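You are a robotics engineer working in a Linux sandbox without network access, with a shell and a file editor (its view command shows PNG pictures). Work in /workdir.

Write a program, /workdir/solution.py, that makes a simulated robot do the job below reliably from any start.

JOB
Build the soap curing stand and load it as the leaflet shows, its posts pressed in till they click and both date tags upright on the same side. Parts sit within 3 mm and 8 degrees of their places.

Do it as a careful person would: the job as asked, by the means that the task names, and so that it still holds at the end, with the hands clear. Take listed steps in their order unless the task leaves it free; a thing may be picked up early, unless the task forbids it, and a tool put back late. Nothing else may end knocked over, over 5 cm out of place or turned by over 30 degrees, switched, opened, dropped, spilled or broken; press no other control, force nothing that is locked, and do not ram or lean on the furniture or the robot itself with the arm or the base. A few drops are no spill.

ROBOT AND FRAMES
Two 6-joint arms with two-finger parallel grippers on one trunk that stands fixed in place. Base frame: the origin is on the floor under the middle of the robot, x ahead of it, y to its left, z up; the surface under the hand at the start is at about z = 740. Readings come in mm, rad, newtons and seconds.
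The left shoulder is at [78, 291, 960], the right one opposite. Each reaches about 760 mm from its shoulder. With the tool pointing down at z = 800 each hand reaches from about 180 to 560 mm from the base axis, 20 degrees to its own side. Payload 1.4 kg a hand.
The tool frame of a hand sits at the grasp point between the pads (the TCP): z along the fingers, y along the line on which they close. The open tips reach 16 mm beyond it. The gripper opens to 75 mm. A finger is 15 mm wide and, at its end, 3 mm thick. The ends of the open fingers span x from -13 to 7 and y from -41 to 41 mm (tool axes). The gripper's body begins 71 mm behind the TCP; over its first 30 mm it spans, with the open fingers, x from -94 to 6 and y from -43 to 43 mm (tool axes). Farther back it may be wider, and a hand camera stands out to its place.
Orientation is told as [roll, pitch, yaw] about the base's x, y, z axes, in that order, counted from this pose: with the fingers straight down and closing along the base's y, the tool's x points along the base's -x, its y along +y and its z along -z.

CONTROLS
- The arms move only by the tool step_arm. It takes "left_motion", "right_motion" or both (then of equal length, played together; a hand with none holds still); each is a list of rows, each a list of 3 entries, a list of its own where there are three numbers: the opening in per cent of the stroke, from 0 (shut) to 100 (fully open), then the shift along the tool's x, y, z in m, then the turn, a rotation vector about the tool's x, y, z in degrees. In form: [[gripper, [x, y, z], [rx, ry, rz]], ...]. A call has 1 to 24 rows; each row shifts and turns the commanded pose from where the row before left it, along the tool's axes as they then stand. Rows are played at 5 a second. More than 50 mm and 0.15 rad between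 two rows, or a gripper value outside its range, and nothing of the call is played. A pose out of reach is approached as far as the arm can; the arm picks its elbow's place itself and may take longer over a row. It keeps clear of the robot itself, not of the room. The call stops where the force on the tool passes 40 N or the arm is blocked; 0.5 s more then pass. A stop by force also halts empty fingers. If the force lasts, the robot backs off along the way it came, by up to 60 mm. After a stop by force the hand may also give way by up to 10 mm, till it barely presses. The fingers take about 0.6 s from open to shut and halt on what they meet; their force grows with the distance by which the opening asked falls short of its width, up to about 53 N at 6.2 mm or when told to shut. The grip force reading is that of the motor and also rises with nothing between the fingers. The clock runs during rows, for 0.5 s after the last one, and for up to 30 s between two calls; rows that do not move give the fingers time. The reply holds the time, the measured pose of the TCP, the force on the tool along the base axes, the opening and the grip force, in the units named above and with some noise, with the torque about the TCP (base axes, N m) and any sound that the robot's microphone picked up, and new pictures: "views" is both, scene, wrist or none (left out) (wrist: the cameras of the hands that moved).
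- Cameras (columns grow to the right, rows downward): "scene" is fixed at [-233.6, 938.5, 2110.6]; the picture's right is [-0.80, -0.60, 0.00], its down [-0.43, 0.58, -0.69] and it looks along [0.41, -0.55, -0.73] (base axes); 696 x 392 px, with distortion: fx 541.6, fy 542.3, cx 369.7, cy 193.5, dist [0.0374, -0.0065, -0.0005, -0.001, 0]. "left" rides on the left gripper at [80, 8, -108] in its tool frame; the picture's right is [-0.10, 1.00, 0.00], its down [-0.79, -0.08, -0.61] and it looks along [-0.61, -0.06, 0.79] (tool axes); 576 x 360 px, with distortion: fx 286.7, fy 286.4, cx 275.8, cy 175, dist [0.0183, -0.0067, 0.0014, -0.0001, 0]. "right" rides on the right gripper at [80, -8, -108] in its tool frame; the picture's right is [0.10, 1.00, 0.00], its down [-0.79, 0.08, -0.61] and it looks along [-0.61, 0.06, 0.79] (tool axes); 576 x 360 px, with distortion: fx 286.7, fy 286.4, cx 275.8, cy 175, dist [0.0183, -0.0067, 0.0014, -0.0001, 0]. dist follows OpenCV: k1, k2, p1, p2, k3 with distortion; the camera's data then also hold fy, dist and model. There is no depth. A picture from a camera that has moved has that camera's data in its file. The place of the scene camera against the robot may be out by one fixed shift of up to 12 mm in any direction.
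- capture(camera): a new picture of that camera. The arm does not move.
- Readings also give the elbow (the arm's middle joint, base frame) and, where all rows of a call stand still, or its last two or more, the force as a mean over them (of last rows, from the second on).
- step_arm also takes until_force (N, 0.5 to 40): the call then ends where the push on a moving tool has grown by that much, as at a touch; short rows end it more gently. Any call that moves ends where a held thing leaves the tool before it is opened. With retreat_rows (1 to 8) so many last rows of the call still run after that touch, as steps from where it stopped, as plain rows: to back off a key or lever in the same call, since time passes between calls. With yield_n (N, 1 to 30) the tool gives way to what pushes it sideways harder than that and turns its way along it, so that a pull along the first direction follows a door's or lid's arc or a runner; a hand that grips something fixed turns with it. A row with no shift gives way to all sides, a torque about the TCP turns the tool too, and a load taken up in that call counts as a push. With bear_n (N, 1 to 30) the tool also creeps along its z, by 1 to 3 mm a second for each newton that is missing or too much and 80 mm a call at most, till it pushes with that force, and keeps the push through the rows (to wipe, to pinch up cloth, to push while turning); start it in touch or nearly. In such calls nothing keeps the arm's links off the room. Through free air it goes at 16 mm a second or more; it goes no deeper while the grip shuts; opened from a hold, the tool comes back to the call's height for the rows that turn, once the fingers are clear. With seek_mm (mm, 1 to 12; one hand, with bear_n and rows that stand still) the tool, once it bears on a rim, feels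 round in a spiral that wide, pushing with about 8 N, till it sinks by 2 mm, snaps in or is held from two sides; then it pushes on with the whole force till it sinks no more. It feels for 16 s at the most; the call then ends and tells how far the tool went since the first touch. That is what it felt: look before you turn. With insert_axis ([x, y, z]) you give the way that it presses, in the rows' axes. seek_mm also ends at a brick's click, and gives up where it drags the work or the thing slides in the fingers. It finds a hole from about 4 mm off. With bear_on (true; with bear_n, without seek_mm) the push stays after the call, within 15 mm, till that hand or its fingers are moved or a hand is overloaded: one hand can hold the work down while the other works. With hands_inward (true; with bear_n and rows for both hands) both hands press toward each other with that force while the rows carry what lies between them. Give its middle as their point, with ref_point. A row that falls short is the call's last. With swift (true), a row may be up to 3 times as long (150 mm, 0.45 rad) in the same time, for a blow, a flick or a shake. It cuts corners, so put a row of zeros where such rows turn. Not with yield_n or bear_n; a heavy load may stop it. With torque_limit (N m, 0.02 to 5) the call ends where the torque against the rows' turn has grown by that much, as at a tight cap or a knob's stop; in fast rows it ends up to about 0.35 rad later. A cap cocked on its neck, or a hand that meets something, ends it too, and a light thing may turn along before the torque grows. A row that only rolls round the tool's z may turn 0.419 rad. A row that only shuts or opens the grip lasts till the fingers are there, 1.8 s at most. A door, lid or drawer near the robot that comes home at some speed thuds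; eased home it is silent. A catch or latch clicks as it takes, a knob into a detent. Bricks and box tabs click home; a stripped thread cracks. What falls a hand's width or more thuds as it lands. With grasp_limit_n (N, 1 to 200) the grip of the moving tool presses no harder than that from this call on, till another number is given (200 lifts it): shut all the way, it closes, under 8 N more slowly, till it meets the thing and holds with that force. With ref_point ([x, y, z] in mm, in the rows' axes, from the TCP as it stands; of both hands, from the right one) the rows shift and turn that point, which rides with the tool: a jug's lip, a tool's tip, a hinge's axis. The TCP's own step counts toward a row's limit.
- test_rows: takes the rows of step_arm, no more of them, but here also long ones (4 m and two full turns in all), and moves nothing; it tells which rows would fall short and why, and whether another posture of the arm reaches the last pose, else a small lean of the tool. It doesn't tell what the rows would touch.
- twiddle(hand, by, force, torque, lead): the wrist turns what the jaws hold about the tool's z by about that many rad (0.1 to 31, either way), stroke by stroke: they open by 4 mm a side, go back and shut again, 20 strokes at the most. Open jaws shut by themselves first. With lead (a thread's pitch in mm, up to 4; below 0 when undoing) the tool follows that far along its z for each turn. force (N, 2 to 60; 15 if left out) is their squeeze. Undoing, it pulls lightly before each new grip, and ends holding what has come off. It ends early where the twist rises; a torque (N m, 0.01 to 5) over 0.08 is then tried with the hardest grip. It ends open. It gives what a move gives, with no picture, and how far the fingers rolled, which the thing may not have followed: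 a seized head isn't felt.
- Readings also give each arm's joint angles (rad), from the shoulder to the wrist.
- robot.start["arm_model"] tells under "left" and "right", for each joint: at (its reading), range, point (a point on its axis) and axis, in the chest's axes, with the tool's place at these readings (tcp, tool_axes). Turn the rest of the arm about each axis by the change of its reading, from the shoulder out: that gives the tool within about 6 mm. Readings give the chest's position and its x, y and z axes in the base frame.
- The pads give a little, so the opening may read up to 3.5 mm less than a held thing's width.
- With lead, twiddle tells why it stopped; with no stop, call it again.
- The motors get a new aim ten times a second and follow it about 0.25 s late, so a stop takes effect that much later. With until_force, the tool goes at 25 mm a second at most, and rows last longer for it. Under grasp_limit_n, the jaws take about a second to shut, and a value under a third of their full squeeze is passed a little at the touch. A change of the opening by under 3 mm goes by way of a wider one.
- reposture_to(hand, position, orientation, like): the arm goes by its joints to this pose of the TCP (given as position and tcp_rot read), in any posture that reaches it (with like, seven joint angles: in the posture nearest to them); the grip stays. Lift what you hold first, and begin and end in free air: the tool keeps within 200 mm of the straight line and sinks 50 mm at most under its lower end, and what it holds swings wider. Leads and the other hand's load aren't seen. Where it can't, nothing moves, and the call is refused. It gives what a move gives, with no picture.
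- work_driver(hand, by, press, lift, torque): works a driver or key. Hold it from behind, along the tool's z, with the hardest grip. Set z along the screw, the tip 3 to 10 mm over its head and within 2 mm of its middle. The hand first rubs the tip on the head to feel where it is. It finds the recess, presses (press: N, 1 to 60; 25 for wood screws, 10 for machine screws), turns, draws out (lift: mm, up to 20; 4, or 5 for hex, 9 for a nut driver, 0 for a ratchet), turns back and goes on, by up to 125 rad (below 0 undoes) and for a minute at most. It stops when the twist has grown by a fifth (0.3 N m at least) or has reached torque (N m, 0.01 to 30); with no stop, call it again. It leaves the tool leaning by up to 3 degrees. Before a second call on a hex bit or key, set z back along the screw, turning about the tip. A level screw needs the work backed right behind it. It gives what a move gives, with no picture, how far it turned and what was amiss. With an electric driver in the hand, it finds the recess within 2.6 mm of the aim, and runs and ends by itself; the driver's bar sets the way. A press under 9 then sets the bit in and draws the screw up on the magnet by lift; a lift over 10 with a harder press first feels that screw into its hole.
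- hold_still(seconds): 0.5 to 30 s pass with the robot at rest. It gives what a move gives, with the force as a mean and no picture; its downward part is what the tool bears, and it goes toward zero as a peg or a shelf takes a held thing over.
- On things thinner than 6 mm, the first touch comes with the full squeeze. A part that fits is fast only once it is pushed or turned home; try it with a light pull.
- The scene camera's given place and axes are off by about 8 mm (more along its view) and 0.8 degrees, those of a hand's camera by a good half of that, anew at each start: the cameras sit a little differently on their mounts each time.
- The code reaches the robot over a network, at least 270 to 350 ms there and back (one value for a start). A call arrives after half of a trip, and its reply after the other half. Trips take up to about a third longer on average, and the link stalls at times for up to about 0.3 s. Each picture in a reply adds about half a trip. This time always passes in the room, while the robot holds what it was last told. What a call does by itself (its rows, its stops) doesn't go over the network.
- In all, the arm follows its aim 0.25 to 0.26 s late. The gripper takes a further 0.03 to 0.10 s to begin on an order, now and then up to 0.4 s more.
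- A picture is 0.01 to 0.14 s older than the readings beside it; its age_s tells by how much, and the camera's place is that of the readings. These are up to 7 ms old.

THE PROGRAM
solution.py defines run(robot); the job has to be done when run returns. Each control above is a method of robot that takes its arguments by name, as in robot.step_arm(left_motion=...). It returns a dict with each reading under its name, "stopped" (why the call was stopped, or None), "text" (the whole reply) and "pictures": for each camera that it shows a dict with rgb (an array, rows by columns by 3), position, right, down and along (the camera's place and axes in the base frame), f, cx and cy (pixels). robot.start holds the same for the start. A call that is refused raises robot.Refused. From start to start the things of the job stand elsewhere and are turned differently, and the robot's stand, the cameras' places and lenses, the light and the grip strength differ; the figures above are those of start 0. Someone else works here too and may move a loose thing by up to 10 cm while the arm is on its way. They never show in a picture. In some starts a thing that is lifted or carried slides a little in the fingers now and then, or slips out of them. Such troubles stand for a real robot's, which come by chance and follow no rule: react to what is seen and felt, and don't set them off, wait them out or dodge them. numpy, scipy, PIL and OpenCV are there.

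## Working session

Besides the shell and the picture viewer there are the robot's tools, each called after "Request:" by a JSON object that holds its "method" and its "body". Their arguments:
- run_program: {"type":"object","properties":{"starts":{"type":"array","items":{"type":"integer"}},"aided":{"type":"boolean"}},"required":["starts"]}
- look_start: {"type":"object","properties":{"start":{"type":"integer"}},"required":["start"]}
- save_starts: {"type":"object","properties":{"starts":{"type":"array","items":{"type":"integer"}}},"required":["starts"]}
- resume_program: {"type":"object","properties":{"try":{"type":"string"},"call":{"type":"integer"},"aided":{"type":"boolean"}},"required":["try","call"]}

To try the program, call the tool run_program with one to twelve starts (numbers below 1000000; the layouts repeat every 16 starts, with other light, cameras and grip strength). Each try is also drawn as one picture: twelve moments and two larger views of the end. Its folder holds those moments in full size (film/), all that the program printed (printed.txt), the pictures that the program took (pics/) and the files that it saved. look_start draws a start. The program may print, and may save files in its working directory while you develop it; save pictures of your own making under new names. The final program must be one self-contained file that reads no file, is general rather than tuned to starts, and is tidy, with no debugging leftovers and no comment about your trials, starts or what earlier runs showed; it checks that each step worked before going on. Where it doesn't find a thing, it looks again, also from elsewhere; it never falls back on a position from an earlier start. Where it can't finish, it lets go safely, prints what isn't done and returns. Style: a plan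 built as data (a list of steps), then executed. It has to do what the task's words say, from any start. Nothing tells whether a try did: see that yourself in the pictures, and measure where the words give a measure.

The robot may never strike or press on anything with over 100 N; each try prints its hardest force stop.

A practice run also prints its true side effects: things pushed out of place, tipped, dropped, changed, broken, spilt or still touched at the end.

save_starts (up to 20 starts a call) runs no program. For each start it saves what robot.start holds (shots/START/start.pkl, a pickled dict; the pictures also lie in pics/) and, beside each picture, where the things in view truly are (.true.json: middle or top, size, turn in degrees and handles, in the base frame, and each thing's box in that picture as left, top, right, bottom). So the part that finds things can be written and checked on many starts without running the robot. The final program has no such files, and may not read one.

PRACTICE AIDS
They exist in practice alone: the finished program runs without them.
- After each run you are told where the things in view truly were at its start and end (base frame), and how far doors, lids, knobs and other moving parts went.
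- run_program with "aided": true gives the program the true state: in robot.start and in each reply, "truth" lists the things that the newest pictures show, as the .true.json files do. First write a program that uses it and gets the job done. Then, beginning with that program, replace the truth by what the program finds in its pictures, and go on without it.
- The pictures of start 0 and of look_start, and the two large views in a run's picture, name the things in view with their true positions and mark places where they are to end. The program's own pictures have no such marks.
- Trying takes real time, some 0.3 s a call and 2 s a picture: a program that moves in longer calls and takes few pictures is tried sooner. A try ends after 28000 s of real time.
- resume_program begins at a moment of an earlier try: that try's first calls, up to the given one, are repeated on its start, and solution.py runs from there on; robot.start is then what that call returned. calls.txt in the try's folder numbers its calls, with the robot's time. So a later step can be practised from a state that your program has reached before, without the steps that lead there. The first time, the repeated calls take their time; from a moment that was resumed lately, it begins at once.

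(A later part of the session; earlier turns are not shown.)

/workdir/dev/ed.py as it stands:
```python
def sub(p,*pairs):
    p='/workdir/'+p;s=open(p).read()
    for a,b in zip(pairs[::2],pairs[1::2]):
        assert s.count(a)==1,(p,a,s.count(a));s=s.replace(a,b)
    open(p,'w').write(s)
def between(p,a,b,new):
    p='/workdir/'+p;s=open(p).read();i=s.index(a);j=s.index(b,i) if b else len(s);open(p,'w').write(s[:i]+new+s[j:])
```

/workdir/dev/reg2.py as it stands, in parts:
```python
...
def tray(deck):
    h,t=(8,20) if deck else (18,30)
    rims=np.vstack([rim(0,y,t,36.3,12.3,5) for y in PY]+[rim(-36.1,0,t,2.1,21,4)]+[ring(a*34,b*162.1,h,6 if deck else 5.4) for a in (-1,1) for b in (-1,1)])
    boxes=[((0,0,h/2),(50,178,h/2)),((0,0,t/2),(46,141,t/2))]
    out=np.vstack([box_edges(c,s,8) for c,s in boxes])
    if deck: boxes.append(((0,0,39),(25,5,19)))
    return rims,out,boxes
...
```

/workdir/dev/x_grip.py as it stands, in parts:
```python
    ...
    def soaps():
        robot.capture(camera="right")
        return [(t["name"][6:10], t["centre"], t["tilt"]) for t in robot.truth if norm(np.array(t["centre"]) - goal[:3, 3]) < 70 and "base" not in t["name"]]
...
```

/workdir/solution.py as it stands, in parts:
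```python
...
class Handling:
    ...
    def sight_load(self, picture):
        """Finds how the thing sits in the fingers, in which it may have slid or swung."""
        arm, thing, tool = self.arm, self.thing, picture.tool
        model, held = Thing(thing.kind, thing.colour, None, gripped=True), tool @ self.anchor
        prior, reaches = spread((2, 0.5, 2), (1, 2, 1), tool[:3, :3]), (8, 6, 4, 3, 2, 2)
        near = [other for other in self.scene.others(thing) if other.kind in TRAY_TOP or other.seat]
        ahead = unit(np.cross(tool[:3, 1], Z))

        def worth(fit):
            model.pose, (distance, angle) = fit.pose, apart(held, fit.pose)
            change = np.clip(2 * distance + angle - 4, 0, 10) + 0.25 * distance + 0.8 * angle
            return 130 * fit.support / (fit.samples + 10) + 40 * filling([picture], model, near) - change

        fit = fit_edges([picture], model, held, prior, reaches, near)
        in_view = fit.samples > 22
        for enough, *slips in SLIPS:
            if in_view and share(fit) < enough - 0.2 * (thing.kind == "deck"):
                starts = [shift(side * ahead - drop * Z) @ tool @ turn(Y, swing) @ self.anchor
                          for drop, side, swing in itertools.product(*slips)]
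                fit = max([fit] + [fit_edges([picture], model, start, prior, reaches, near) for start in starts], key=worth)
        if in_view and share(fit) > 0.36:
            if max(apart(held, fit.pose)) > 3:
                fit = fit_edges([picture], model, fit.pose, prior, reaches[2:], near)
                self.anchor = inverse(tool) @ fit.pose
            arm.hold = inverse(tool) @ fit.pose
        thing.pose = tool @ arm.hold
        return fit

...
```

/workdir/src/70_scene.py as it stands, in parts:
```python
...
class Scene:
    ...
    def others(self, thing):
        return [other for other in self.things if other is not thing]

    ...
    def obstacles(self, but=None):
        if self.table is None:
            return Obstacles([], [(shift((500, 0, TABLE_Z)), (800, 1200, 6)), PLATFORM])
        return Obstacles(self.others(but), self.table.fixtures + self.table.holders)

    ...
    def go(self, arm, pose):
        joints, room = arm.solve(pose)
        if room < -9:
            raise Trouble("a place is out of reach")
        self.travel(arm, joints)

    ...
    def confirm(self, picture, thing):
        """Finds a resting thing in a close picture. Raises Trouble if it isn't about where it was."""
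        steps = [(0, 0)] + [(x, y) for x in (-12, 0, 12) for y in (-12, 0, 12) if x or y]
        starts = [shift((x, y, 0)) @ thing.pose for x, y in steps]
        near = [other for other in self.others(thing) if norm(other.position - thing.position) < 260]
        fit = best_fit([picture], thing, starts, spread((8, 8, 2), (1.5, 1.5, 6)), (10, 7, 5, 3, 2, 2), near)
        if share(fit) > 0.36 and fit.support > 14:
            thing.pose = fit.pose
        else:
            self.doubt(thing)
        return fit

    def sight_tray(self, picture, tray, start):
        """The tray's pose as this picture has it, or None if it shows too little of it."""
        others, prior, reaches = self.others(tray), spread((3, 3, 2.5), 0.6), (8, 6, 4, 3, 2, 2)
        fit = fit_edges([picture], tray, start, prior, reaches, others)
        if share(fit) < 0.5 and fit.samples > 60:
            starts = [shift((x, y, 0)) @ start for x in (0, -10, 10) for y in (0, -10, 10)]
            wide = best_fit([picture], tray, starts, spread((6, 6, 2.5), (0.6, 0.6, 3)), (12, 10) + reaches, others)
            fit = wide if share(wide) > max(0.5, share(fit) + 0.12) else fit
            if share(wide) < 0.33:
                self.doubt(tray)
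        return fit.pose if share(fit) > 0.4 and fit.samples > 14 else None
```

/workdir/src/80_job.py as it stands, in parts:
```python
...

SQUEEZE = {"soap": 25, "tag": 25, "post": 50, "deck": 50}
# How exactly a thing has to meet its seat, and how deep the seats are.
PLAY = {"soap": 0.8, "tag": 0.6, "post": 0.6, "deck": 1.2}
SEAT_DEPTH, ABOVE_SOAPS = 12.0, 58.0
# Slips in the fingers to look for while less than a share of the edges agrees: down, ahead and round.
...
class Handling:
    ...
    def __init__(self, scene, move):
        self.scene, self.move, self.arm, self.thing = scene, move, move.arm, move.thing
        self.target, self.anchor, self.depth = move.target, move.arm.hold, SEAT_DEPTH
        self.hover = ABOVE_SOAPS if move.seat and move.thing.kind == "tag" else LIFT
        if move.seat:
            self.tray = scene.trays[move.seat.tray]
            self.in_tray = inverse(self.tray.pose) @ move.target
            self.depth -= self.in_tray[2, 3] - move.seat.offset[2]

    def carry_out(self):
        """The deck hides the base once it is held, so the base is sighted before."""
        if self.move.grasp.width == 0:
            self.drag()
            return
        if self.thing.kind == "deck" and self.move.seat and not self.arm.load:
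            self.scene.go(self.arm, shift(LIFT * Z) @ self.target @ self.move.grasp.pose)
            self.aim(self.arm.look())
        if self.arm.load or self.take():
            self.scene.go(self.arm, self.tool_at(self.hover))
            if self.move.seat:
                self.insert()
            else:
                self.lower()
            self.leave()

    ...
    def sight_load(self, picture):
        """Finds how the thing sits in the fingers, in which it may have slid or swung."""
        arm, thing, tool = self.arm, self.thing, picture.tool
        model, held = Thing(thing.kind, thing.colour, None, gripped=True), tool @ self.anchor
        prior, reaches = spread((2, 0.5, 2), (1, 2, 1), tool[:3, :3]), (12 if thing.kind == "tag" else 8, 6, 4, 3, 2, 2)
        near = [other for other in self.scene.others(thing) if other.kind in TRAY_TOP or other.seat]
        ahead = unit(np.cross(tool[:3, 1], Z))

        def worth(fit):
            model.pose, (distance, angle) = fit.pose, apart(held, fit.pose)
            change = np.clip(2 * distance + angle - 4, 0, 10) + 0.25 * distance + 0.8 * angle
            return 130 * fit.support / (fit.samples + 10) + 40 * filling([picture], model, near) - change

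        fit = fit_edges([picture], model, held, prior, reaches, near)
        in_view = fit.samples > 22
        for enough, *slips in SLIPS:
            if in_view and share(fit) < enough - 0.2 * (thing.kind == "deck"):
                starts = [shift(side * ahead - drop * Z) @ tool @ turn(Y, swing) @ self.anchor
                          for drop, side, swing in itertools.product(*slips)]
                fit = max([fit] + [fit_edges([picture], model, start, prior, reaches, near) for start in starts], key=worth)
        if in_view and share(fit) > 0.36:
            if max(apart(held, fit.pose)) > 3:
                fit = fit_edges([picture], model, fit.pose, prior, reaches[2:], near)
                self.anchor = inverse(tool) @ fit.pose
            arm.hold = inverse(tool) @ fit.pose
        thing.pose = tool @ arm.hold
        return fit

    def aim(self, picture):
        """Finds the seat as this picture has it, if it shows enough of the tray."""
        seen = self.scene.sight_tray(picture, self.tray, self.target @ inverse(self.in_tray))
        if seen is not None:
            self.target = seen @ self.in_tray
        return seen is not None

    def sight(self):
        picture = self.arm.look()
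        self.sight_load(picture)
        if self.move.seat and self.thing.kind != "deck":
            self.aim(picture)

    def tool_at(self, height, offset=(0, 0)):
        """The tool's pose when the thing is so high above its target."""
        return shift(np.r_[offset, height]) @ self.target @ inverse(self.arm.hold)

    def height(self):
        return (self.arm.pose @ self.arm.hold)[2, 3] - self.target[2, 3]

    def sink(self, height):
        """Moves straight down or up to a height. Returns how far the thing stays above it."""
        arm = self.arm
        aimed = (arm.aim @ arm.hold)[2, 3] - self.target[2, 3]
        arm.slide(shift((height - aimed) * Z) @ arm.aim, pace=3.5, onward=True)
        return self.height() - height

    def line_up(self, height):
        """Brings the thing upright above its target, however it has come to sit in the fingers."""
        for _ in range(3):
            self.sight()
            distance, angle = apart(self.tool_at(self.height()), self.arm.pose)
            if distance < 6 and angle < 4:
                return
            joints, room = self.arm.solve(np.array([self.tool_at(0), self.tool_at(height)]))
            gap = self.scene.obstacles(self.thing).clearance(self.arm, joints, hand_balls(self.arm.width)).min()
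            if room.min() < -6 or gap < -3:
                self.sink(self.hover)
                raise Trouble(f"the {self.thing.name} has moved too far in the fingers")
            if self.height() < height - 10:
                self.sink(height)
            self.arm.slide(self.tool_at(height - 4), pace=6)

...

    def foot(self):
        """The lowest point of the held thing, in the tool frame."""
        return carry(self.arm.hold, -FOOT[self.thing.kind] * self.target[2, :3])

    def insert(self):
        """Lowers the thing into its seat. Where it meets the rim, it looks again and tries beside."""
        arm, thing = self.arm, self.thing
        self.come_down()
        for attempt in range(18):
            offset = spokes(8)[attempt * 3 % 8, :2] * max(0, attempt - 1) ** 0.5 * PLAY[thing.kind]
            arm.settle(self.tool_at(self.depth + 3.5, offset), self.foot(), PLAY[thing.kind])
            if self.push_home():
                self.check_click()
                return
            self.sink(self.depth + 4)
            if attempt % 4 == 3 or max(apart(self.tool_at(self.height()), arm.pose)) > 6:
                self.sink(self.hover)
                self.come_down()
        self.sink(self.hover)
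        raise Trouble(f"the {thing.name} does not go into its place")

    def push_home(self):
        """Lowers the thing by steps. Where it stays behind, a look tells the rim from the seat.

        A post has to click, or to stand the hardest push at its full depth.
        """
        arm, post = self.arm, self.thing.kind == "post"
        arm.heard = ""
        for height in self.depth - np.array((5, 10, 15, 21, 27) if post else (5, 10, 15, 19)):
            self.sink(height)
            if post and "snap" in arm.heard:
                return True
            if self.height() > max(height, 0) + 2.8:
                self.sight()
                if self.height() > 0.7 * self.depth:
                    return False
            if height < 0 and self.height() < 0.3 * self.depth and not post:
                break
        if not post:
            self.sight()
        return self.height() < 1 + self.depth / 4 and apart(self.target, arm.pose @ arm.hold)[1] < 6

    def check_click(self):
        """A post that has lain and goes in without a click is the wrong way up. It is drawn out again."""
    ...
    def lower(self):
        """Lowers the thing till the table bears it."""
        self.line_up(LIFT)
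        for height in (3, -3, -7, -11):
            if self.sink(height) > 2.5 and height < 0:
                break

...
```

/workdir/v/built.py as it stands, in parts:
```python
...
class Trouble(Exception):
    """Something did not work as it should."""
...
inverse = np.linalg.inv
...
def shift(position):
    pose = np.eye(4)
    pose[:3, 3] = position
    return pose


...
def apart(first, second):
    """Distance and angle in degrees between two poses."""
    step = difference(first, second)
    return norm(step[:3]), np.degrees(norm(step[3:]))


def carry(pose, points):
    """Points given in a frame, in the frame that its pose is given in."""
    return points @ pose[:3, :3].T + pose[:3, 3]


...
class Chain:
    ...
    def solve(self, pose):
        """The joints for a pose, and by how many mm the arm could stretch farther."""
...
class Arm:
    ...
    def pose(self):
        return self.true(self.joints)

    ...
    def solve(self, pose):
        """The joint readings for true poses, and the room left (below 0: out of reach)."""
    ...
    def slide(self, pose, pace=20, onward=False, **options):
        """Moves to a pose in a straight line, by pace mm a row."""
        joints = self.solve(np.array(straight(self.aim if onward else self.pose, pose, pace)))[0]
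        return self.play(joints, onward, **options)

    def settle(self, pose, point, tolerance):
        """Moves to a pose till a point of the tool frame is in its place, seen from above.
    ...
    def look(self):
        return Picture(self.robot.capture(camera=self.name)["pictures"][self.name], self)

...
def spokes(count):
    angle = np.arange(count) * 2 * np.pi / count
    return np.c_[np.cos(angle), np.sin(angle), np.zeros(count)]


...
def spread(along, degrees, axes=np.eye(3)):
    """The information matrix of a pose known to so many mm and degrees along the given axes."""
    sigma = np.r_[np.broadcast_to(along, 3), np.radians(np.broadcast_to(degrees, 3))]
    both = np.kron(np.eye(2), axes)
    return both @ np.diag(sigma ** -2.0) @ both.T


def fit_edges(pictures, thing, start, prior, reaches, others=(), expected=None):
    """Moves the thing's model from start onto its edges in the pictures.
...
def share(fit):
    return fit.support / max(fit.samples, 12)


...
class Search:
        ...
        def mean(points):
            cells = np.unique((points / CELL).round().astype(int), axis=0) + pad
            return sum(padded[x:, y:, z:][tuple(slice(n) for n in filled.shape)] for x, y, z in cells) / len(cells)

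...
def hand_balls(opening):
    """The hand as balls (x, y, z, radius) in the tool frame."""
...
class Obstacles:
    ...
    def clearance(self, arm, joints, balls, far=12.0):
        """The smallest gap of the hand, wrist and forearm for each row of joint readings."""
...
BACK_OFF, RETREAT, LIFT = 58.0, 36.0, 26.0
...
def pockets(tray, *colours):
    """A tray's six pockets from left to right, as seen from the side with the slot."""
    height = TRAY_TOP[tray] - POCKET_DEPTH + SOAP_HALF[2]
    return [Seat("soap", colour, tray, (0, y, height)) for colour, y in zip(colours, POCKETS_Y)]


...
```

```bash
cd /workdir/dev; python - <<'E'
from ed import sub,between
sub('src/80_job.py',
'''tool[:3, :3]), (12 if thing.kind == "tag" else 8, 6, 4, 3, 2, 2)
''','''tool[:3, :3]), (8, 6, 4, 3, 2, 2)
''',
'''SQUEEZE = {"soap": 25, "tag": 25,''','''SQUEEZE = {"soap": 25, "tag": 40,''',
'''# How exactly a thing has to meet its seat, and how deep the seats are.
PLAY = {"soap": 0.8, "tag": 0.6, "post": 0.6, "deck": 1.2}
''','''# How exactly a thing has to meet its seat, along its x and y axes, and how deep the seats are.
PLAY = {"soap": (0.8, 0.8), "tag": (0.5, 1.6), "post": (0.6, 0.6), "deck": (1.2, 1.2)}
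''',
'''        self.hover = ABOVE_SOAPS if move.seat and move.thing.kind == "tag" else LIFT
''','''        self.between_soaps = bool(move.seat) and move.thing.kind == "tag"
''',
'''            self.scene.go(self.arm, self.tool_at(self.hover))
''','''            self.scene.go(self.arm, self.lookout())
''',
'''        if seen is not None:
            self.target = seen @ self.in_tray
''','''        if seen is not None:
            lengthwise = self.scene.soaps_astray(picture, self.tray, seen) if self.between_soaps else 0
            self.target = seen @ shift(lengthwise * Y) @ self.in_tray
''')
between('src/80_job.py','    def sight(self):','    def tool_at(','''    def sight(self):
        """Looks at load and seat. A tag's corners only show from above the soaps."""
        picture = self.arm.look()
        self.thing.pose = picture.tool @ self.arm.hold
        if not self.between_soaps or self.height() > ABOVE_SOAPS - 14:
            self.sight_load(picture)
        if self.move.seat and self.thing.kind != "deck":
            self.aim(picture)

''')
between('src/80_job.py','    def line_up(','    def foot(','''    def lookout(self):
        """The tool's pose for the first look. Above the soaps it is drawn in a little if the arm is at its limit."""
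        if not self.between_soaps:
            return self.tool_at(LIFT)
        room = self.arm.solve(self.tool_at(ABOVE_SOAPS))[1]
        return self.tool_at(ABOVE_SOAPS, (np.clip(room - 14, -10, 0), 0))

    def check_room(self):
        """Makes sure that the hand can still bring the thing to its target, as it now holds it."""
        joints, room = self.arm.solve(np.array([self.tool_at(0), self.tool_at(LIFT)]))
        gap = self.scene.obstacles(self.thing).clearance(self.arm, joints, hand_balls(self.arm.width)).min()
        if room.min() < -6 or gap < -3:
            self.sink(max(LIFT, self.height()))
            raise Trouble(f"the {self.thing.name} has moved too far in the fingers")

    def line_up(self):
        """Brings the thing upright above its target, however it has come to sit in the fingers."""
        if self.between_soaps:
            if self.height() < ABOVE_SOAPS - 14:
                self.arm.slide(self.lookout(), pace=6)
            self.sight()
            self.check_room()
            self.arm.settle(shift(-4 * Z) @ self.lookout(), self.foot(), 1.5)
            self.arm.slide(self.tool_at(LIFT), pace=5)
        for _ in range(3):
            self.sight()
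            distance, angle = apart(self.tool_at(self.height()), self.arm.pose)
            if distance < 6 and angle < 4:
                return
            self.check_room()
            if self.height() < LIFT - 10:
                self.sink(LIFT)
            self.arm.slide(self.tool_at(LIFT - 4), pace=6)

''')
between('src/80_job.py','    def insert(','    def push_home(','''    def insert(self):
        """Lowers the thing into its seat. Where it meets the rim, it looks again and tries beside."""
        arm, thing, play = self.arm, self.thing, PLAY[self.thing.kind]
        self.line_up()
        for attempt in range(18):
            offset = self.target[:2, :2] @ (spokes(8)[attempt * 3 % 8, :2] * play) * max(0, attempt - 1) ** 0.5
            arm.settle(self.tool_at(self.depth + 3.5, offset), self.foot(), np.mean(play))
            if self.push_home():
                self.check_click()
                return
            self.sink(self.depth + 4)
            if attempt % 4 == 3 or max(apart(self.tool_at(self.height(), offset), arm.pose)) > 6:
                self.sink(LIFT)
                self.line_up()
        self.sink(LIFT)
        raise Trouble(f"the {thing.name} does not go into its place")

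''')
sub('src/80_job.py',
'''                if self.height() > 0.7 * self.depth:
''','''                if self.height() > (0.55 if self.between_soaps else 0.7) * self.depth:
''',
'''            self.sink(self.hover)
            arm.hold''','''            self.sink(LIFT)
            arm.hold''',
'''        self.line_up(LIFT)
''','''        self.line_up()
''')
sub('src/70_scene.py',
'''        """Finds a resting thing in a close picture. Raises Trouble if it isn't about where it was."""
        steps = [(0, 0)] + [(x, y) for x in (-12, 0, 12) for y in (-12, 0, 12) if x or y]
        starts = [shift((x, y, 0)) @ thing.pose for x, y in steps]
''','''        """Finds a resting thing in a close picture. Raises Trouble if it isn't about where it was.

        A tag is seen on edge, and would fit as well farther along.
        """
        steps = (0,) if thing.kind == "tag" else (0, -12, 12)
        starts = [shift((x, y, 0)) @ thing.pose for x in steps for y in steps]
''',
'''        return fit.pose if share(fit) > 0.4 and fit.samples > 14 else None
''','''        return fit.pose if share(fit) > 0.4 and fit.samples > 14 else None

    def soaps_astray(self, picture, tray, seen):
        """How far along a tray its soaps are seen from their pockets. They hide the edges that would tell."""
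        astray, step = [], seen @ inverse(tray.pose)
        for soap in self.things:
            if soap.kind == "soap" and soap.seat and soap.seat.tray == tray.kind:
                fit = fit_edges([picture], soap, step @ soap.pose, spread((3, 3, 2), 1), (8, 6, 4, 3, 2), self.others(soap))
                if share(fit) > 0.5 and fit.samples > 20:
                    astray.append(carry(inverse(seen), fit.pose[:3, 3])[1] - soap.seat.offset[1])
        return np.median(astray) if len(astray) > 1 else 0.0
''')
E
grep -n "hover" ../src/*.py; cd ../runs; grep -n "Trying again" 020_start31/log.txt 020_start17/log.txt 020_start19/log.txt | head -24
```

```text
020_start31/log.txt:180:!! Trying again: the clay soap has moved too far in the fingers
020_start31/log.txt:227:!! Trying again: the charcoal soap is not seen in its place
020_start31/log.txt:261:!! Trying again: the honey soap slipped out of the fingers
020_start31/log.txt:308:!! Trying again: the fingers met something at the charcoal soap
020_start31/log.txt:324:!! Trying again: the fingers met something at the charcoal soap
020_start31/log.txt:956:!! Trying again: the orange tag does not sit in its place
020_start31/log.txt:1104:!! Trying again: the orange tag has moved too far in the fingers
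020_start31/log.txt:1256:!! Trying again: the orange tag does not sit in its place
020_start31/log.txt:1270:!! Trying again: the orange tag can't be taken
020_start31/log.txt:1276:!! Trying again: the orange tag can't be taken
020_start31/log.txt:1282:!! Trying again: the orange tag can't be taken
020_start31/log.txt:1288:!! Trying again: the orange tag can't be taken
020_start31/log.txt:1294:!! Trying again: the orange tag can't be taken
020_start31/log.txt:1300:!! Trying again: the orange tag can't be taken
020_start31/log.txt:1306:!! Trying again: the orange tag can't be taken
020_start31/log.txt:1312:!! Trying again: the orange tag can't be taken
020_start31/log.txt:1318:!! Trying again: the orange tag can't be taken
020_start31/log.txt:1324:!! Trying again: the orange tag can't be taken
020_start17/log.txt:130:!! Trying again: the charcoal soap slipped out of the fingers
020_start17/log.txt:363:!! Trying again: the charcoal soap does not go into its place
020_start17/log.txt:565:!! Trying again: the charcoal soap does not go into its place
020_start17/log.txt:568:!! Trying again: the charcoal soap slipped out of the fingers
020_start17/log.txt:649:!! Trying again: the charcoal soap was not gripped well
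020_start17/log.txt:662:!! Trying again: the charcoal soap is not seen in its place
```

```bash
cd /workdir/runs; sed -n 1085,1282p 020_start31/log.txt | grep -v "^   #\|  tray\|sunk" | cut -c1-200; echo; sed -n 150,345p 020_start31/log.txt | grep -v "  tray\|sunk\|picture" | cut -c1-170
```

```text
  load [-0.1 -0.   0.1 -0.1  0.2 -0.1] share 0.27 n16 rel [-0.   0.2 13.3  0.7 -0.6  0.2]
  PECK orange tag 13.8 
  load [ 0.2  1.2  6.5 18.2 -0.1 -0.7] share 0.71 n23 rel [-5.9 10.4 60.1 21.7  2.2  0.1]
!! Trying again: the orange tag has moved too far in the fingers
MOVE orange tag [ 489.4 -212.8  927.8] right w2 lean 14>-6 askew 0 cost 0.8 STAGE [ 383.1 -192.6  766. ]
  load [-0.1 -0.2 -5.5 -8.4 -0.9  0. ] share 0.89 n24 rel [-0.6  2.9 20.3 -8.  -0.9 -0.1]
  load [ 0.  -0.   0.   0.1 -0.2 -0. ] share 0.91 n24 rel [ 1.2 -1.  20.4 -0.2 -0.1 -0.5]
  confirm orange tag [ 0.3 -4.5 -0.  -0.3 -0.3 -1.9] share 0.85 n32
MOVE orange tag [ 384.8 -190.5  775.8] right w3 lean 17>14 askew 0 cost 0.8 SEAT [ 498.2 -222.6  874. ]
  confirm orange tag [-1.5 -4.2 -0.3 -0.   0.8  1.1] share 0.71 n66
  load [ 0.1  0.3 -6.   0.2 -0.5 -0.1] share 0.92 n32 rel [-0.3  2.1 54.2  0.1 -0.2  0.3]
  load [-0.1 -0.  -0.   0.   0.1 -0.1] share 0.74 n32 rel [-0.4 -0.6 25.1  0.1  0.4 -0.3]
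  load [-0.1 -0.5  0.1 -0.2 -0.   0.3] share 0.82 n32 rel [-0.   1.3 13.7 -0.2 -0.1  0.5]
  PECK orange tag 13.4 
  load [ 0.1  0.7 -0.5  0.2 -0.2  0.1] share 0.76 n33 rel [ 0.2  1.1 12.6  0.1 -0.1  0.3]
  PECK orange tag 12.9 
  load [ 0.   0.1  0.  -0.  -0.  -0. ] share 0.72 n33 rel [-0.3  0.6 13.   0.3 -0.3 -0. ]
  PECK orange tag 12.3 
  load [-0. -0. -0. -0.  0.  0.] share 0.77 n33 rel [ 0.3  1.3 12.  -0.   0.1  0.2]
  PECK orange tag 12.3 
  load [-0.5 -0.7  5.7 -0.2  0.8  0.1] share 0.94 n29 rel [ 1.5 -6.5 64.7 -2.6  0.6  0.1]
  load [ 0.1  0.1  0.  -0.  -0.1  0. ] share 0.85 n29 rel [-0.5 -2.3 51.6 -0.8  0.7 -0. ]
  load [-0.   0.1 -0.1 -0.   0.  -0.1] share 0.76 n22 rel [ 1.3  0.8 28.6  0.1 -0.2 -0.2]
  load [ 0.   0.6 -0.5 -0.   0.1 -0. ] share 0.79 n27 rel [ 0.6 -0.1 16.3  0.  -0.8 -0. ]
  PECK orange tag 17.9 
  load [ 0.  -0.1  0.1  0.  -0.  -0.1] share 0.81 n30 rel [-0.3 -1.5 13.3  0.  -0.3  0.1]
  PECK orange tag 14.1 
  load [ 0.1 -0.1  0.3  0.1 -0.2 -0.2] share 0.70 n16 rel [-0.4  0.2 10.3 -0.6 -0.3 -0. ]
  PECK orange tag 10.5 
  load [-0.1 -0.7  0.4  0.  -0.1  0.2] share 0.52 n12 rel [-1.7  6.7  2.2  2.2  0.   0.1]
  HOME orange tag 2.1 
  MISLAY orange tag [ 499.  -222.6  874. ]
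  STOCK [('base', 0), ('deck', 'S'), ('honey ', 'S'), ('honey ', 'S'), ('rose s', 'S'), ('rose s', 'S'), ('rose s', 'S'), ('honey ', 'S'), ('orange', 'L')]
!! Trying again: the orange tag does not sit in its place
  STOCK [('deck', 'S'), ('honey ', 'S'), ('honey ', 'S'), ('rose s', 'S'), ('rose s', 'S'), ('rose s', 'S'), ('honey ', 'S'), ('orange', 'L')]
  FOUND [('orange tag', [499.0, -221.0, 881.0], [0.1, 0.33, 0.94], False)] lost []
  STOCK [('base', 0), ('deck', 'S'), ('honey ', 'S'), ('honey ', 'S'), ('rose s', 'S'), ('rose s', 'S'), ('rose s', 'S'), ('honey ', 'S'), ('orange', 0)]
!! Trying again: the orange tag can't be taken
  STOCK [('base', 0), ('deck', 'S'), ('honey ', 'S'), ('honey ', 'S'), ('rose s', 'S'), ('rose s', 'S'), ('rose s', 'S'), ('honey ', 'S'), ('orange', 0)]
!! Trying again: the orange tag can't be taken
  STOCK [('deck', 'S'), ('honey ', 'S'), ('honey ', 'S'), ('rose s', 'S'), ('rose s', 'S'), ('rose s', 'S'), ('honey ', 'S'), ('orange', 1)]
!! Trying again: the orange tag can't be taken

   #109 t237/187/28 r n2  [ 537.2 -349.8  815.2] F [-0.2 -0.7 -0.4] w 69.5 23.2  
  load [-0.  -0.1 -0.1  0.3  0.1 -0.1] share 0.84 n61 rel [ 0.1 -0.1  3.6  0.2  0.3  0. ]
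   #111 t239/189/28 r n2  [ 537.  -350.3  809.3] F [-3.8  1.1  1.8] w 69.5 23.0  
  load [-0.  -0.  -0.  -0.  -0.1  0.1] share 0.86 n59 rel [ 0.9 -0.2 -0.1  0.   0.   0. ]
  HOME clay soap 0.4 
   #113 t241/191/28 r n1  [ 536.6 -350.3  808.9] F [ 0.6 -0.1  1.1] w 74.9 0.1  
   #114 t243/192/28 r n5  [ 538.  -356.3  840.6] F [ 1.3 -0.1 -1.2] w 74.9 0.0  
MOVE clay soap [592.6 206.2 769.9] left w22 lean 52>52 askew 10 cost 4.7 SEAT [ 535.2 -144.   789. ]
   #116 t249/197/29 r n18  [ 250.7 -441.2 1021.8] F [ 1.5 -0.7  0.5] w 74.9 0.3  
   #117 t253/199/29 l n17  [584.4 239.1 835.5] F [-6.7 -2.2  0.7] w 57.5 0.1  
  confirm clay soap [-2.7  5.1 -3.4  0.2 -0.6 -0. ] share 0.70 n61
   #119 t257/202/29 l n12 until=18 [587.8 219.9 781.7] F [-0.1 -0.6  0.4] w 57.5 0.1  
   #120 t260/204/29 l n1 grasp=25 [587.6 219.8 780.3] F [ 0.  -0.5 -0.6] w 21.8 23.4  
   #121 t262/205/29 l n4  [586.3 219.9 802.8] F [ 1.1  0.3 -2. ] w 21.8 22.4  
   #122 t268/210/30 l n24  [ 493.4 -111.5  990.1] F [-3.8  7.2 -2.1] w 21.8 23.0  
   #123 t270/211/30 l n6  [ 522.9 -149.1  838.6] F [-0.3  0.9  1.2] w 21.8 23.3  
  load [ 2.4  0.4  4.2 -0.6 -7.8 -0.1] share 0.75 n78 rel [ 0.8 -0.3 32.5 -0.1 -7.3 -0.6]
   #125 t272/215/30 l n3  [ 522.5 -148.3  828.5] F [-2.8  2.3 -0.7] w 21.8 22.4  
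!! Trying again: the clay soap has moved too far in the fingers
MOVE clay soap [ 535.3 -143.4  811.7] left w21 lean 52>45 askew 0 cost 0.7 STAGE [548.1  17.4 771. ]
   #126 t276/219/30 l n14  [538.8   7.3 812.8] F [-0.8  0.3  0. ] w 21.8 22.3  
  load [ 1.8  1.  -0.1 -0.1  0.8  0.1] share 0.69 n78 rel [ 1.7 -0.2 26.5 -0.5  0.5 -0. ]
   #128 t279/223/31 l n7  [540.6   6.4 790.4] F [-2.8  3.3  1.3] w 21.8 22.8  
   #129 t280/225/31 l n2  [543.9   7.7 788.6] F [-5.7  5.   3. ] w 21.8 23.0  
   #130 t282/226/31 l n2  [544.5   7.5 789.6] F [ 1.6 -1.7  2.2] w 21.8 22.3  
   #131 t283/228/31 l n1  [544.5   7.2 789.9] F [ 0.4 -0.3  0.3] w 29.7 0.1  
   #132 t285/228/31 l n5  [529.1   1.  817.7] F [-0.3  0.8 -1.6] w 29.7 0.0  
  confirm clay soap [-2.6 -3.  -4.8 -0.5  1.2 -1.7] share 0.71 n78
MOVE clay soap [552.6  14.9 769.8] right w22 lean 29>30 askew 0 cost 1.2 SEAT [ 535.2 -144.   789. ]
   #134 t291/232/31 l n19  [ 248.8  439.8 1020.3] F [2.3 1.  1.5] w 29.7 0.0  
   #135 t295/234/31 r n19  [535.2  10.5 843.6] F [-1.8 -0.7  0.7] w 43.8 0.1  
  confirm clay soap [ 5.8  5.7  0.9  0.9 -0.2  0.4] share 0.74 n78
   #137 t299/237/31 r n12 until=18 [554.3  24.7 791. ] F [-6.8 -4.3  1.8] w 43.8 0.0  
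   #138 t302/239/31 r n1 grasp=25 [554.8  25.4 791.6] F [ 0.5 -0.1  1.2] w 21.6 23.3  
   #139 t303/240/31 r n4  [554.1  25.2 812. ] F [-0.5 -1.5 -2.4] w 21.6 22.7  
   #140 t307/244/31 r n17  [ 530.6 -139.3  838.9] F [0.6 0.2 0.4] w 21.6 22.5  
  load [-1.3  0.2  0.3  0.1 -0.1 -0.1] share 0.83 n78 rel [-1.5  0.2 31.   0.4 -0.1  0.5]
   #142 t310/247/31 r n4  [ 532.6 -139.7  823.1] F [ 1.1 -0.8  0.6] w 21.6 23.0  
   #143 t311/249/31 r n3  [ 533.2 -139.4  815.1] F [ 1.4 -0.6  0.9] w 21.6 22.9  
   #144 t312/250/31 r n2  [ 533.  -139.6  810.4] F [-1.2  0.4  2.4] w 21.6 23.0  
   #145 t314/252/31 r n2  [ 533.5 -139.6  807.4] F [ 0.1 -0.6  5.4] w 21.6 22.3  
  load [ 0.6  0.  -0.  -0.1 -0.1 -0.2] share 0.76 n45 rel [ 2.1  0.  -1.2 -0.2 -0.6 -0.6]
  HOME clay soap -0.1 
   #147 t316/255/32 r n1  [ 533.4 -139.6  806.4] F [0.8 0.  1.3] w 29.8 0.1  
   #148 t318/255/32 r n5  [ 526.1 -138.5  838.3] F [ 2.7 -0.1 -1.8] w 29.8 0.1  
MOVE charcoal soap [ 702.6 -621.   764.2] right w0 lean 60>60 askew 0 cost -18.1 STAGE [ 676.4 -597.8  764.2]
   #150 t331/270/38 r n24  [ 658.  -607.4  904.9] F [ 0.9 -0.8  1.4] w 0.0 32.4  
   #151 t332/271/38 r n3  [ 655.6 -605.2  871.2] F [-2.8  1.2  1. ] w 0.0 32.3  
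  MISLAY charcoal soap [ 702.6 -621.   764.2]
!! Trying again: the charcoal soap is not seen in its place
   #153 t336/274/39 r n10  [ 609.  -542.2  920.1] F [-6.7  2.4 -0.8] w 0.0 32.5  
   #155 t339/276/39 r n7  [ 574.9 -605.4  923.6] F [-4.4  3.1 -0.8] w 0.0 32.3  
   #157 t341/278/39 r n6  [ 585.3 -569.9  917.1] F [ 7.1 -3.4  0.7] w 0.0 32.7  
  STOCK [('charco', 2)]
  FOUND [] lost []
MOVE charcoal soap [ 703.1 -619.5  765.4] right w0 lean 60>60 askew 0 cost -18.2 STAGE [ 676.8 -596.3  765.4]
   #159 t350/290/45 r n8  [ 661.3 -603.6  873.4] F [-4.8  4.  -0.1] w 0.0 32.3  
  confirm charcoal soap [0. 0. 0. 0. 0. 0.] share 0.27 n50
   #161 t355/294/45 r n17 until=18 [ 692.1 -602.7  829.5] F [-6.9  4.7  1.8] w 0.0 32.6  
   #162 t357/295/45 r n5  [ 694.5 -600.8  819.6] F [ 5.2 -3.4  1.3] w 0.0 32.3  
   #163 t362/299/45 r n17  [ 668.2 -578.9  819.2] F [ 5.3 -3.5  0.8] w 0.0 31.8  
   #164 t363/300/45 r n4  [ 663.4 -575.3  833.7] F [ 1.1 -0.5 -1.1] w 0.0 32.5  
  MISLAY charcoal soap [ 676.8 -596.3  765.4]
   #165 t367/302/45 r n13  [ 608.4 -496.2  924.4] F [-7.4  1.6 -1.3] w 0.0 32.6  
   #167 t371/306/45 r n16  [ 546.7 -580.3  917.6] F [ 4.2 -3.   0.8] w 0.0 32.6  
   #169 t374/308/45 r n7  [ 548.2 -617.9  924.5] F [-4.5  3.4 -0.4] w 0.0 32.8  
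  STOCK [('charco', 3)]
  FOUND [] lost []
MOVE honey soap [ 479.7 -594.9  771.3] right w22 lean 30>30 askew 0 cost 1.8 STAGE [548.1  17.4 771. ]
   #171 t381/316/48 r n13  [ 466.4 -585.   842.8] F [ 2.5 -2.9 -1.2] w 44.0 0.1  
  confirm honey soap [ 1.4  0.   1.5 -0.7 -0.3  0. ] share 0.87 n78
   #173 t385/318/48 r n11 until=18 [ 477.5 -599.4  793. ] F [-1.4  2.1  1. ] w 44.0 0.2  
   #174 t387/320/48 r n1 grasp=25 [ 478.7 -600.2  793.3] F [-0.3  0.1  0.2] w 21.7 21.2  
   #175 t389/322/48 r n4  [ 477.  -599.   815.4] F [-0.3 -0.8 -2.7] w 21.7 21.4  
   #176 t392/325/49 r n24  [ 563.5 -474.4  925.4] F [ 5.2 -1.2  0.3] w 0.0 28.6 stopped in row 11 (right hand): the held thing left the tool; the commanded pose is now th
!! Trying again: the honey soap slipped out of the fingers
  MISLAY honey soap [ 564.4 -472.6  904.6]
   #177 t394/326/49 r n5  [ 511.3 -414.7  945.6] F [-2.   0.4 -2.4] w 0.0 28.9  
   #179 t397/328/49 r n11  [ 478.3 -496.8  944.3] F [ 0.4 -0.9  1.1] w 0.0 28.8  
   #181 t402/331/49 r n15  [ 542.6 -344.3  915.2] F [-0.3  0.1 -0.1] w 0.0 28.8  
  STOCK [('honey ', 2), ('honey ', 2), ('clay s', 'S'), ('blue t', 3), ('orange', 2), ('charco', 1), ('honey ', 'L')]
  FOUND [('honey soap', [494.0, -582.0, 773.0], [0.0, 0.01, 1.0], False)] lost []
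MOVE honey soap [ 493.6 -582.3  773.1] right w22 lean 30>30 askew 0 cost 1.8 STAGE [548.1  17.4 771. ]
   #183 t410/341/53 r n9  [ 482.3 -573.6  847.2] F [ 2.  -1.2 -0.1] w 37.9 0.1  
  confirm honey soap [-0.2 -1.5  0.3 -0.3 -0.   0.1] share 0.92 n78
   #185 t413/343/54 r n12 until=18 [ 490.  -587.5  794.7] F [ 2.  -0.1 -0.6] w 37.9 0.1  
   #186 t415/345/54 r n1 grasp=25 [ 490.4 -587.7  793.8] F [0.2 0.4 0.5] w 21.5 23.0  
   #187 t417/347/54 r n4  [ 489.3 -587.2  815.3] F [ 0.   0.2 -2.6] w 21.5 23.0  
   #188 t423/352/54 r n24  [544.7 -74.4 995. ] F [-5.3 -3.3 -3.9] w 21.5 23.1  
   #189 t426/354/54 r n9  [541.   25.4 822.8] F [-0.2 -0.5  1.3] w 21.5 23.1  
  load [-0.3  0.3  0.9 -0.  -0.3 -0.4] share 0.75 n78 rel [-1.6 -0.7 31.2 -0.1 -0.2 -0.1]
   #191 t428/357/54 r n7  [540.5  24.9 797.6] F [-6.  -3.8 -0.7] w 21.5 23.0  
   #192 t430/358/54 r n2  [540.8  25.  792.9] F [-0.2 -0.3  0.4] w 21.5 23.1  
   #193 t431/359/54 r n1  [540.9  25.1 793.1] F [-1.9 -1.9 -0.3] w 21.5 23.1  
   #194 t432/360/54 r n1  [542.7  26.2 795.1] F [0.6 0.  1. ] w 29.9 0.1  
   #195 t434/362/54 r n5  [533.6  26.3 826.7] F [ 4.6  3.6 -1.3] w 29.9 0.0  
  confirm honey soap [-1.4  2.2  0.2 -0.2 -0.  -0.1] share 0.79 n78
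MOVE charcoal soap [ 675.8 -599.1  764.9] right w70 lean 53>52 askew 0 cost 10.2 STAGE [ 428.1 -492.6  771. ]
   #197 t442/367/56 r n24  [ 654.4 -454.8  951.4] F [ 4.7 -2.4  0.9] w 74.8 0.2  
   #198 t445/369/56 r n12  [ 630.  -616.9  858.9] F [ 3.  -2.4  1. ] w 74.8 0.1  
  confirm charcoal soap [0.1 1.8 1.1 0.4 0.2 0.1] share 0.58 n62
   #200 t448/371/56 r n9 until=18 [ 644.3 -613.7  834.8] F [-6.3  4.5  0.9] w 74.8 0.0  
  confirm charcoal soap [1.1 0.1 0.1 0.2 0.2 0.6] share 0.65 n78
   #202 t451/373/56 r n7  [ 646.3 -613.9  831.7] F [-6.3  5.  -0.3] w 74.8 0.1  
   #203 t452/373/56 r n2  [ 645.8 -610.8  830.9] F [-5.9  4.5  0.2] w 74.8 0.0  
   #204 t454/374/56 r n2  [ 645.3 -612.8  830.8] F [-7.   4.5  0.7] w 74.8 0.1  
   #205 t458/377/56 r n19 until=18 [ 649.1 -604.9  786.9] F [ 3.9 -2.9 -1.2] w 74.8 0.1 stopped in row 16 (right hand): the force on the tool passed its limit at 40 N (th
   #206 t459/377/56 r n6 until=18 [ 650.4 -604.3  783.5] F [ 4.5 -1.7  0.6] w 74.8 0.1 stopped in row 4 (right hand): the force on the tool changed by as much as was aske
   #207 t461/378/56 r n6 until=18 [ 652.2 -606.6  789.4] F [ 6.  -4.4 -1.7] w 74.8 0.0 stopped in row 3 (right hand): the force on the tool changed by as much as was aske
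   #208 t464/380/56 r n9 until=18 [ 644.8 -600.9  769.8] F [-8.6  6.  -2. ] w 74.8 0.0 stopped in row 9 (right hand): the force on the tool changed by as much as was aske
   #209 t468/382/56 r n20  [ 629.8 -605.   802.9] F [ 6.1 -4.1 -0.8] w 74.8 0.1  
!! Trying again: the fingers met something at the charcoal soap
MOVE charcoal soap [ 677.1 -597.2  766.1] right w70 lean 60>60 askew 0 cost 12.1 STAGE [ 428.1 -492.6  771. ]
   #210 t475/387/57 r n21  [ 628.3 -617.1  858.9] F [ 2.8 -1.7 -0.2] w 74.8 0.0  
  confirm charcoal soap [ 3.1 -1.8  0.6 -0.1 -0.   0.3] share 0.38 n58
   #212 t478/389/57 r n6 until=18 [ 642.3 -614.8  834. ] F [-5.2  3.6  0.9] w 74.8 0.0  
  confirm charcoal soap [ 1.6  3.  -0.4 -0.1  0.1  7. ] share 0.57 n78
   #214 t484/392/58 r n24  [ 647.4 -614.7  827.7] F [-4.9  4.4  0.6] w 74.8 0.1  
   #215 t486/393/58 r n5  [ 647.8 -614.7  827.6] F [-6.4  3.9  0.6] w 74.8 0.1  
   #216 t487/393/58 r n2  [ 647.8 -615.6  828.8] F [-5.3  3.8  0.3] w 74.8 0.1  
   #217 t491/395/58 r n24 until=18 [ 651.1 -608.1  798.8] F [-29.   20.9   0.3] w 74.8 0.0 stopped in row 13 (right hand): the force on the tool changed by as much as was
   #218 t492/395/58 r n15 until=18 [ 644.3 -604.6  780.8] F [ 5.4 -3.2 -2.4] w 74.8 0.1 stopped in row 3 (right hand): the force on the tool changed by as much as was ask
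   #219 t494/396/58 r n17 until=18 [ 649.6 -607.4  785.4] F [ 4.2 -2.9 -1.9] w 74.8 0.1 stopped in row 5 (right hand): the force on the tool passed its limit at 40 N (the
   #220 t495/397/58 r n16 until=18 [ 651.  -607.4  787.3] F [-5.3  3.5  1.2] w 74.8 0.1 stopped in row 3 (right hand): the force on the tool changed by as much as was ask
   #221 t500/399/58 r n21  [ 632.8 -613.1  811.5] F [ 6.8 -6.1 -1.2] w 74.8 0.1  
!! Trying again: the fingers met something at the charcoal soap
MOVE charcoal soap [ 681.8 -596.   766.3] right w22 lean 45>45 askew 40 cost 7.2 SEAT [ 535.  -301.2  789. ]
   #222 t507/403/59 r n24  [ 653.8 -586.5  871.4] F [ 7.3 -3.2  0.9] w 74.8 0.0  
   #223 t509/404/59 r n3  [ 655.2 -586.6  848.5] F [ 3.3 -2.1  0.4] w 74.8 0.0  
  confirm charcoal soap [-0.7 -2.4 -0.6 -0.2  0.1  1.2] share 0.69 n74
   #225 t515/408/59 r n24 until=18 [ 670.1 -600.   800.3] F [-7.3  3.4  0.5] w 74.8 0.0  
   #226 t518/409/59 r n9 until=18 [ 673.5 -602.8  790.4] F [-5.9  3.3  0.5] w 74.8 0.1  
   #227 t521/411/59 r n1 grasp=25 [ 671.3 -602.2  786.6] F [-6.5  3.6  0.4] w 21.6 22.9  
   #228 t523/412/59 r n6  [ 668.7 -601.4  806.6] F [ 7.8 -3.  -1.6] w 21.6 22.5  
   #229 t529/416/59 r n24  [ 634.9 -572.1  949.5] F [ 6.6 -3.   0.7] w 21.6 23.1  
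   #230 t534/420/59 r n21  [ 525.7 -303.9  837.9] F [0.3 0.3 1.2] w 21.6 22.4  
  load [19.8  0.5 -0.2  0.6 11.5  0.7] share 0.74 n78 rel [19.5 -1.6 26.5  0.4 11.4  0.6]
   #232 t539/425/61 r n10  [ 503.1 -300.1  828.7] F [ 0.4 -0.4  1. ] w 21.6 22.1  
  load [ 1.4  0.1  0.3 -0.1  0.2 -0.1] share 0.72 n78 rel [ 2.7 -0.1 20.8 -0.3  0.4  0.3]
   #234 t541/428/61 r n1  [ 501.9 -300.8  823.6] F [ 0.3 -0.8  1.8] w 21.6 22.9  
   #235 t542/429/61 r n3  [ 501.7 -300.6  814.4] F [-2.3 -0.2  0.7] w 21.6 22.4  
```

```bash
cd /workdir && cat mk.sh && wc -l src/*.py dev/spy.py dev/trace.py && sh mk.sh && python -c "import solution" && ls runs | tail -20
```

```text
cd /workdir; cat src/*.py dev/spy.py dev/trace.py > solution.py; python -m pyflakes solution.py 2>/dev/null | head; python -c "import solution"
    93 src/10_geometry.py
   202 src/20_arm.py
   129 src/25_shapes.py
   258 src/30_picture.py
   167 src/40_trays.py
   229 src/45_search.py
   100 src/50_room.py
   319 src/60_planner.py
   306 src/70_scene.py
   418 src/80_job.py
    43 src/90_plan.py
    34 dev/spy.py
    50 dev/trace.py
  2348 total
014_start12
014_start15
014_start2
014_start5
014_start9
015_start5
016_start0
016_start11
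016_start6
016_start7
017_start3
017_start4
017_start9
018_start15
019_start0
019_start7
020_start17
020_start19
020_start26
020_start31
```

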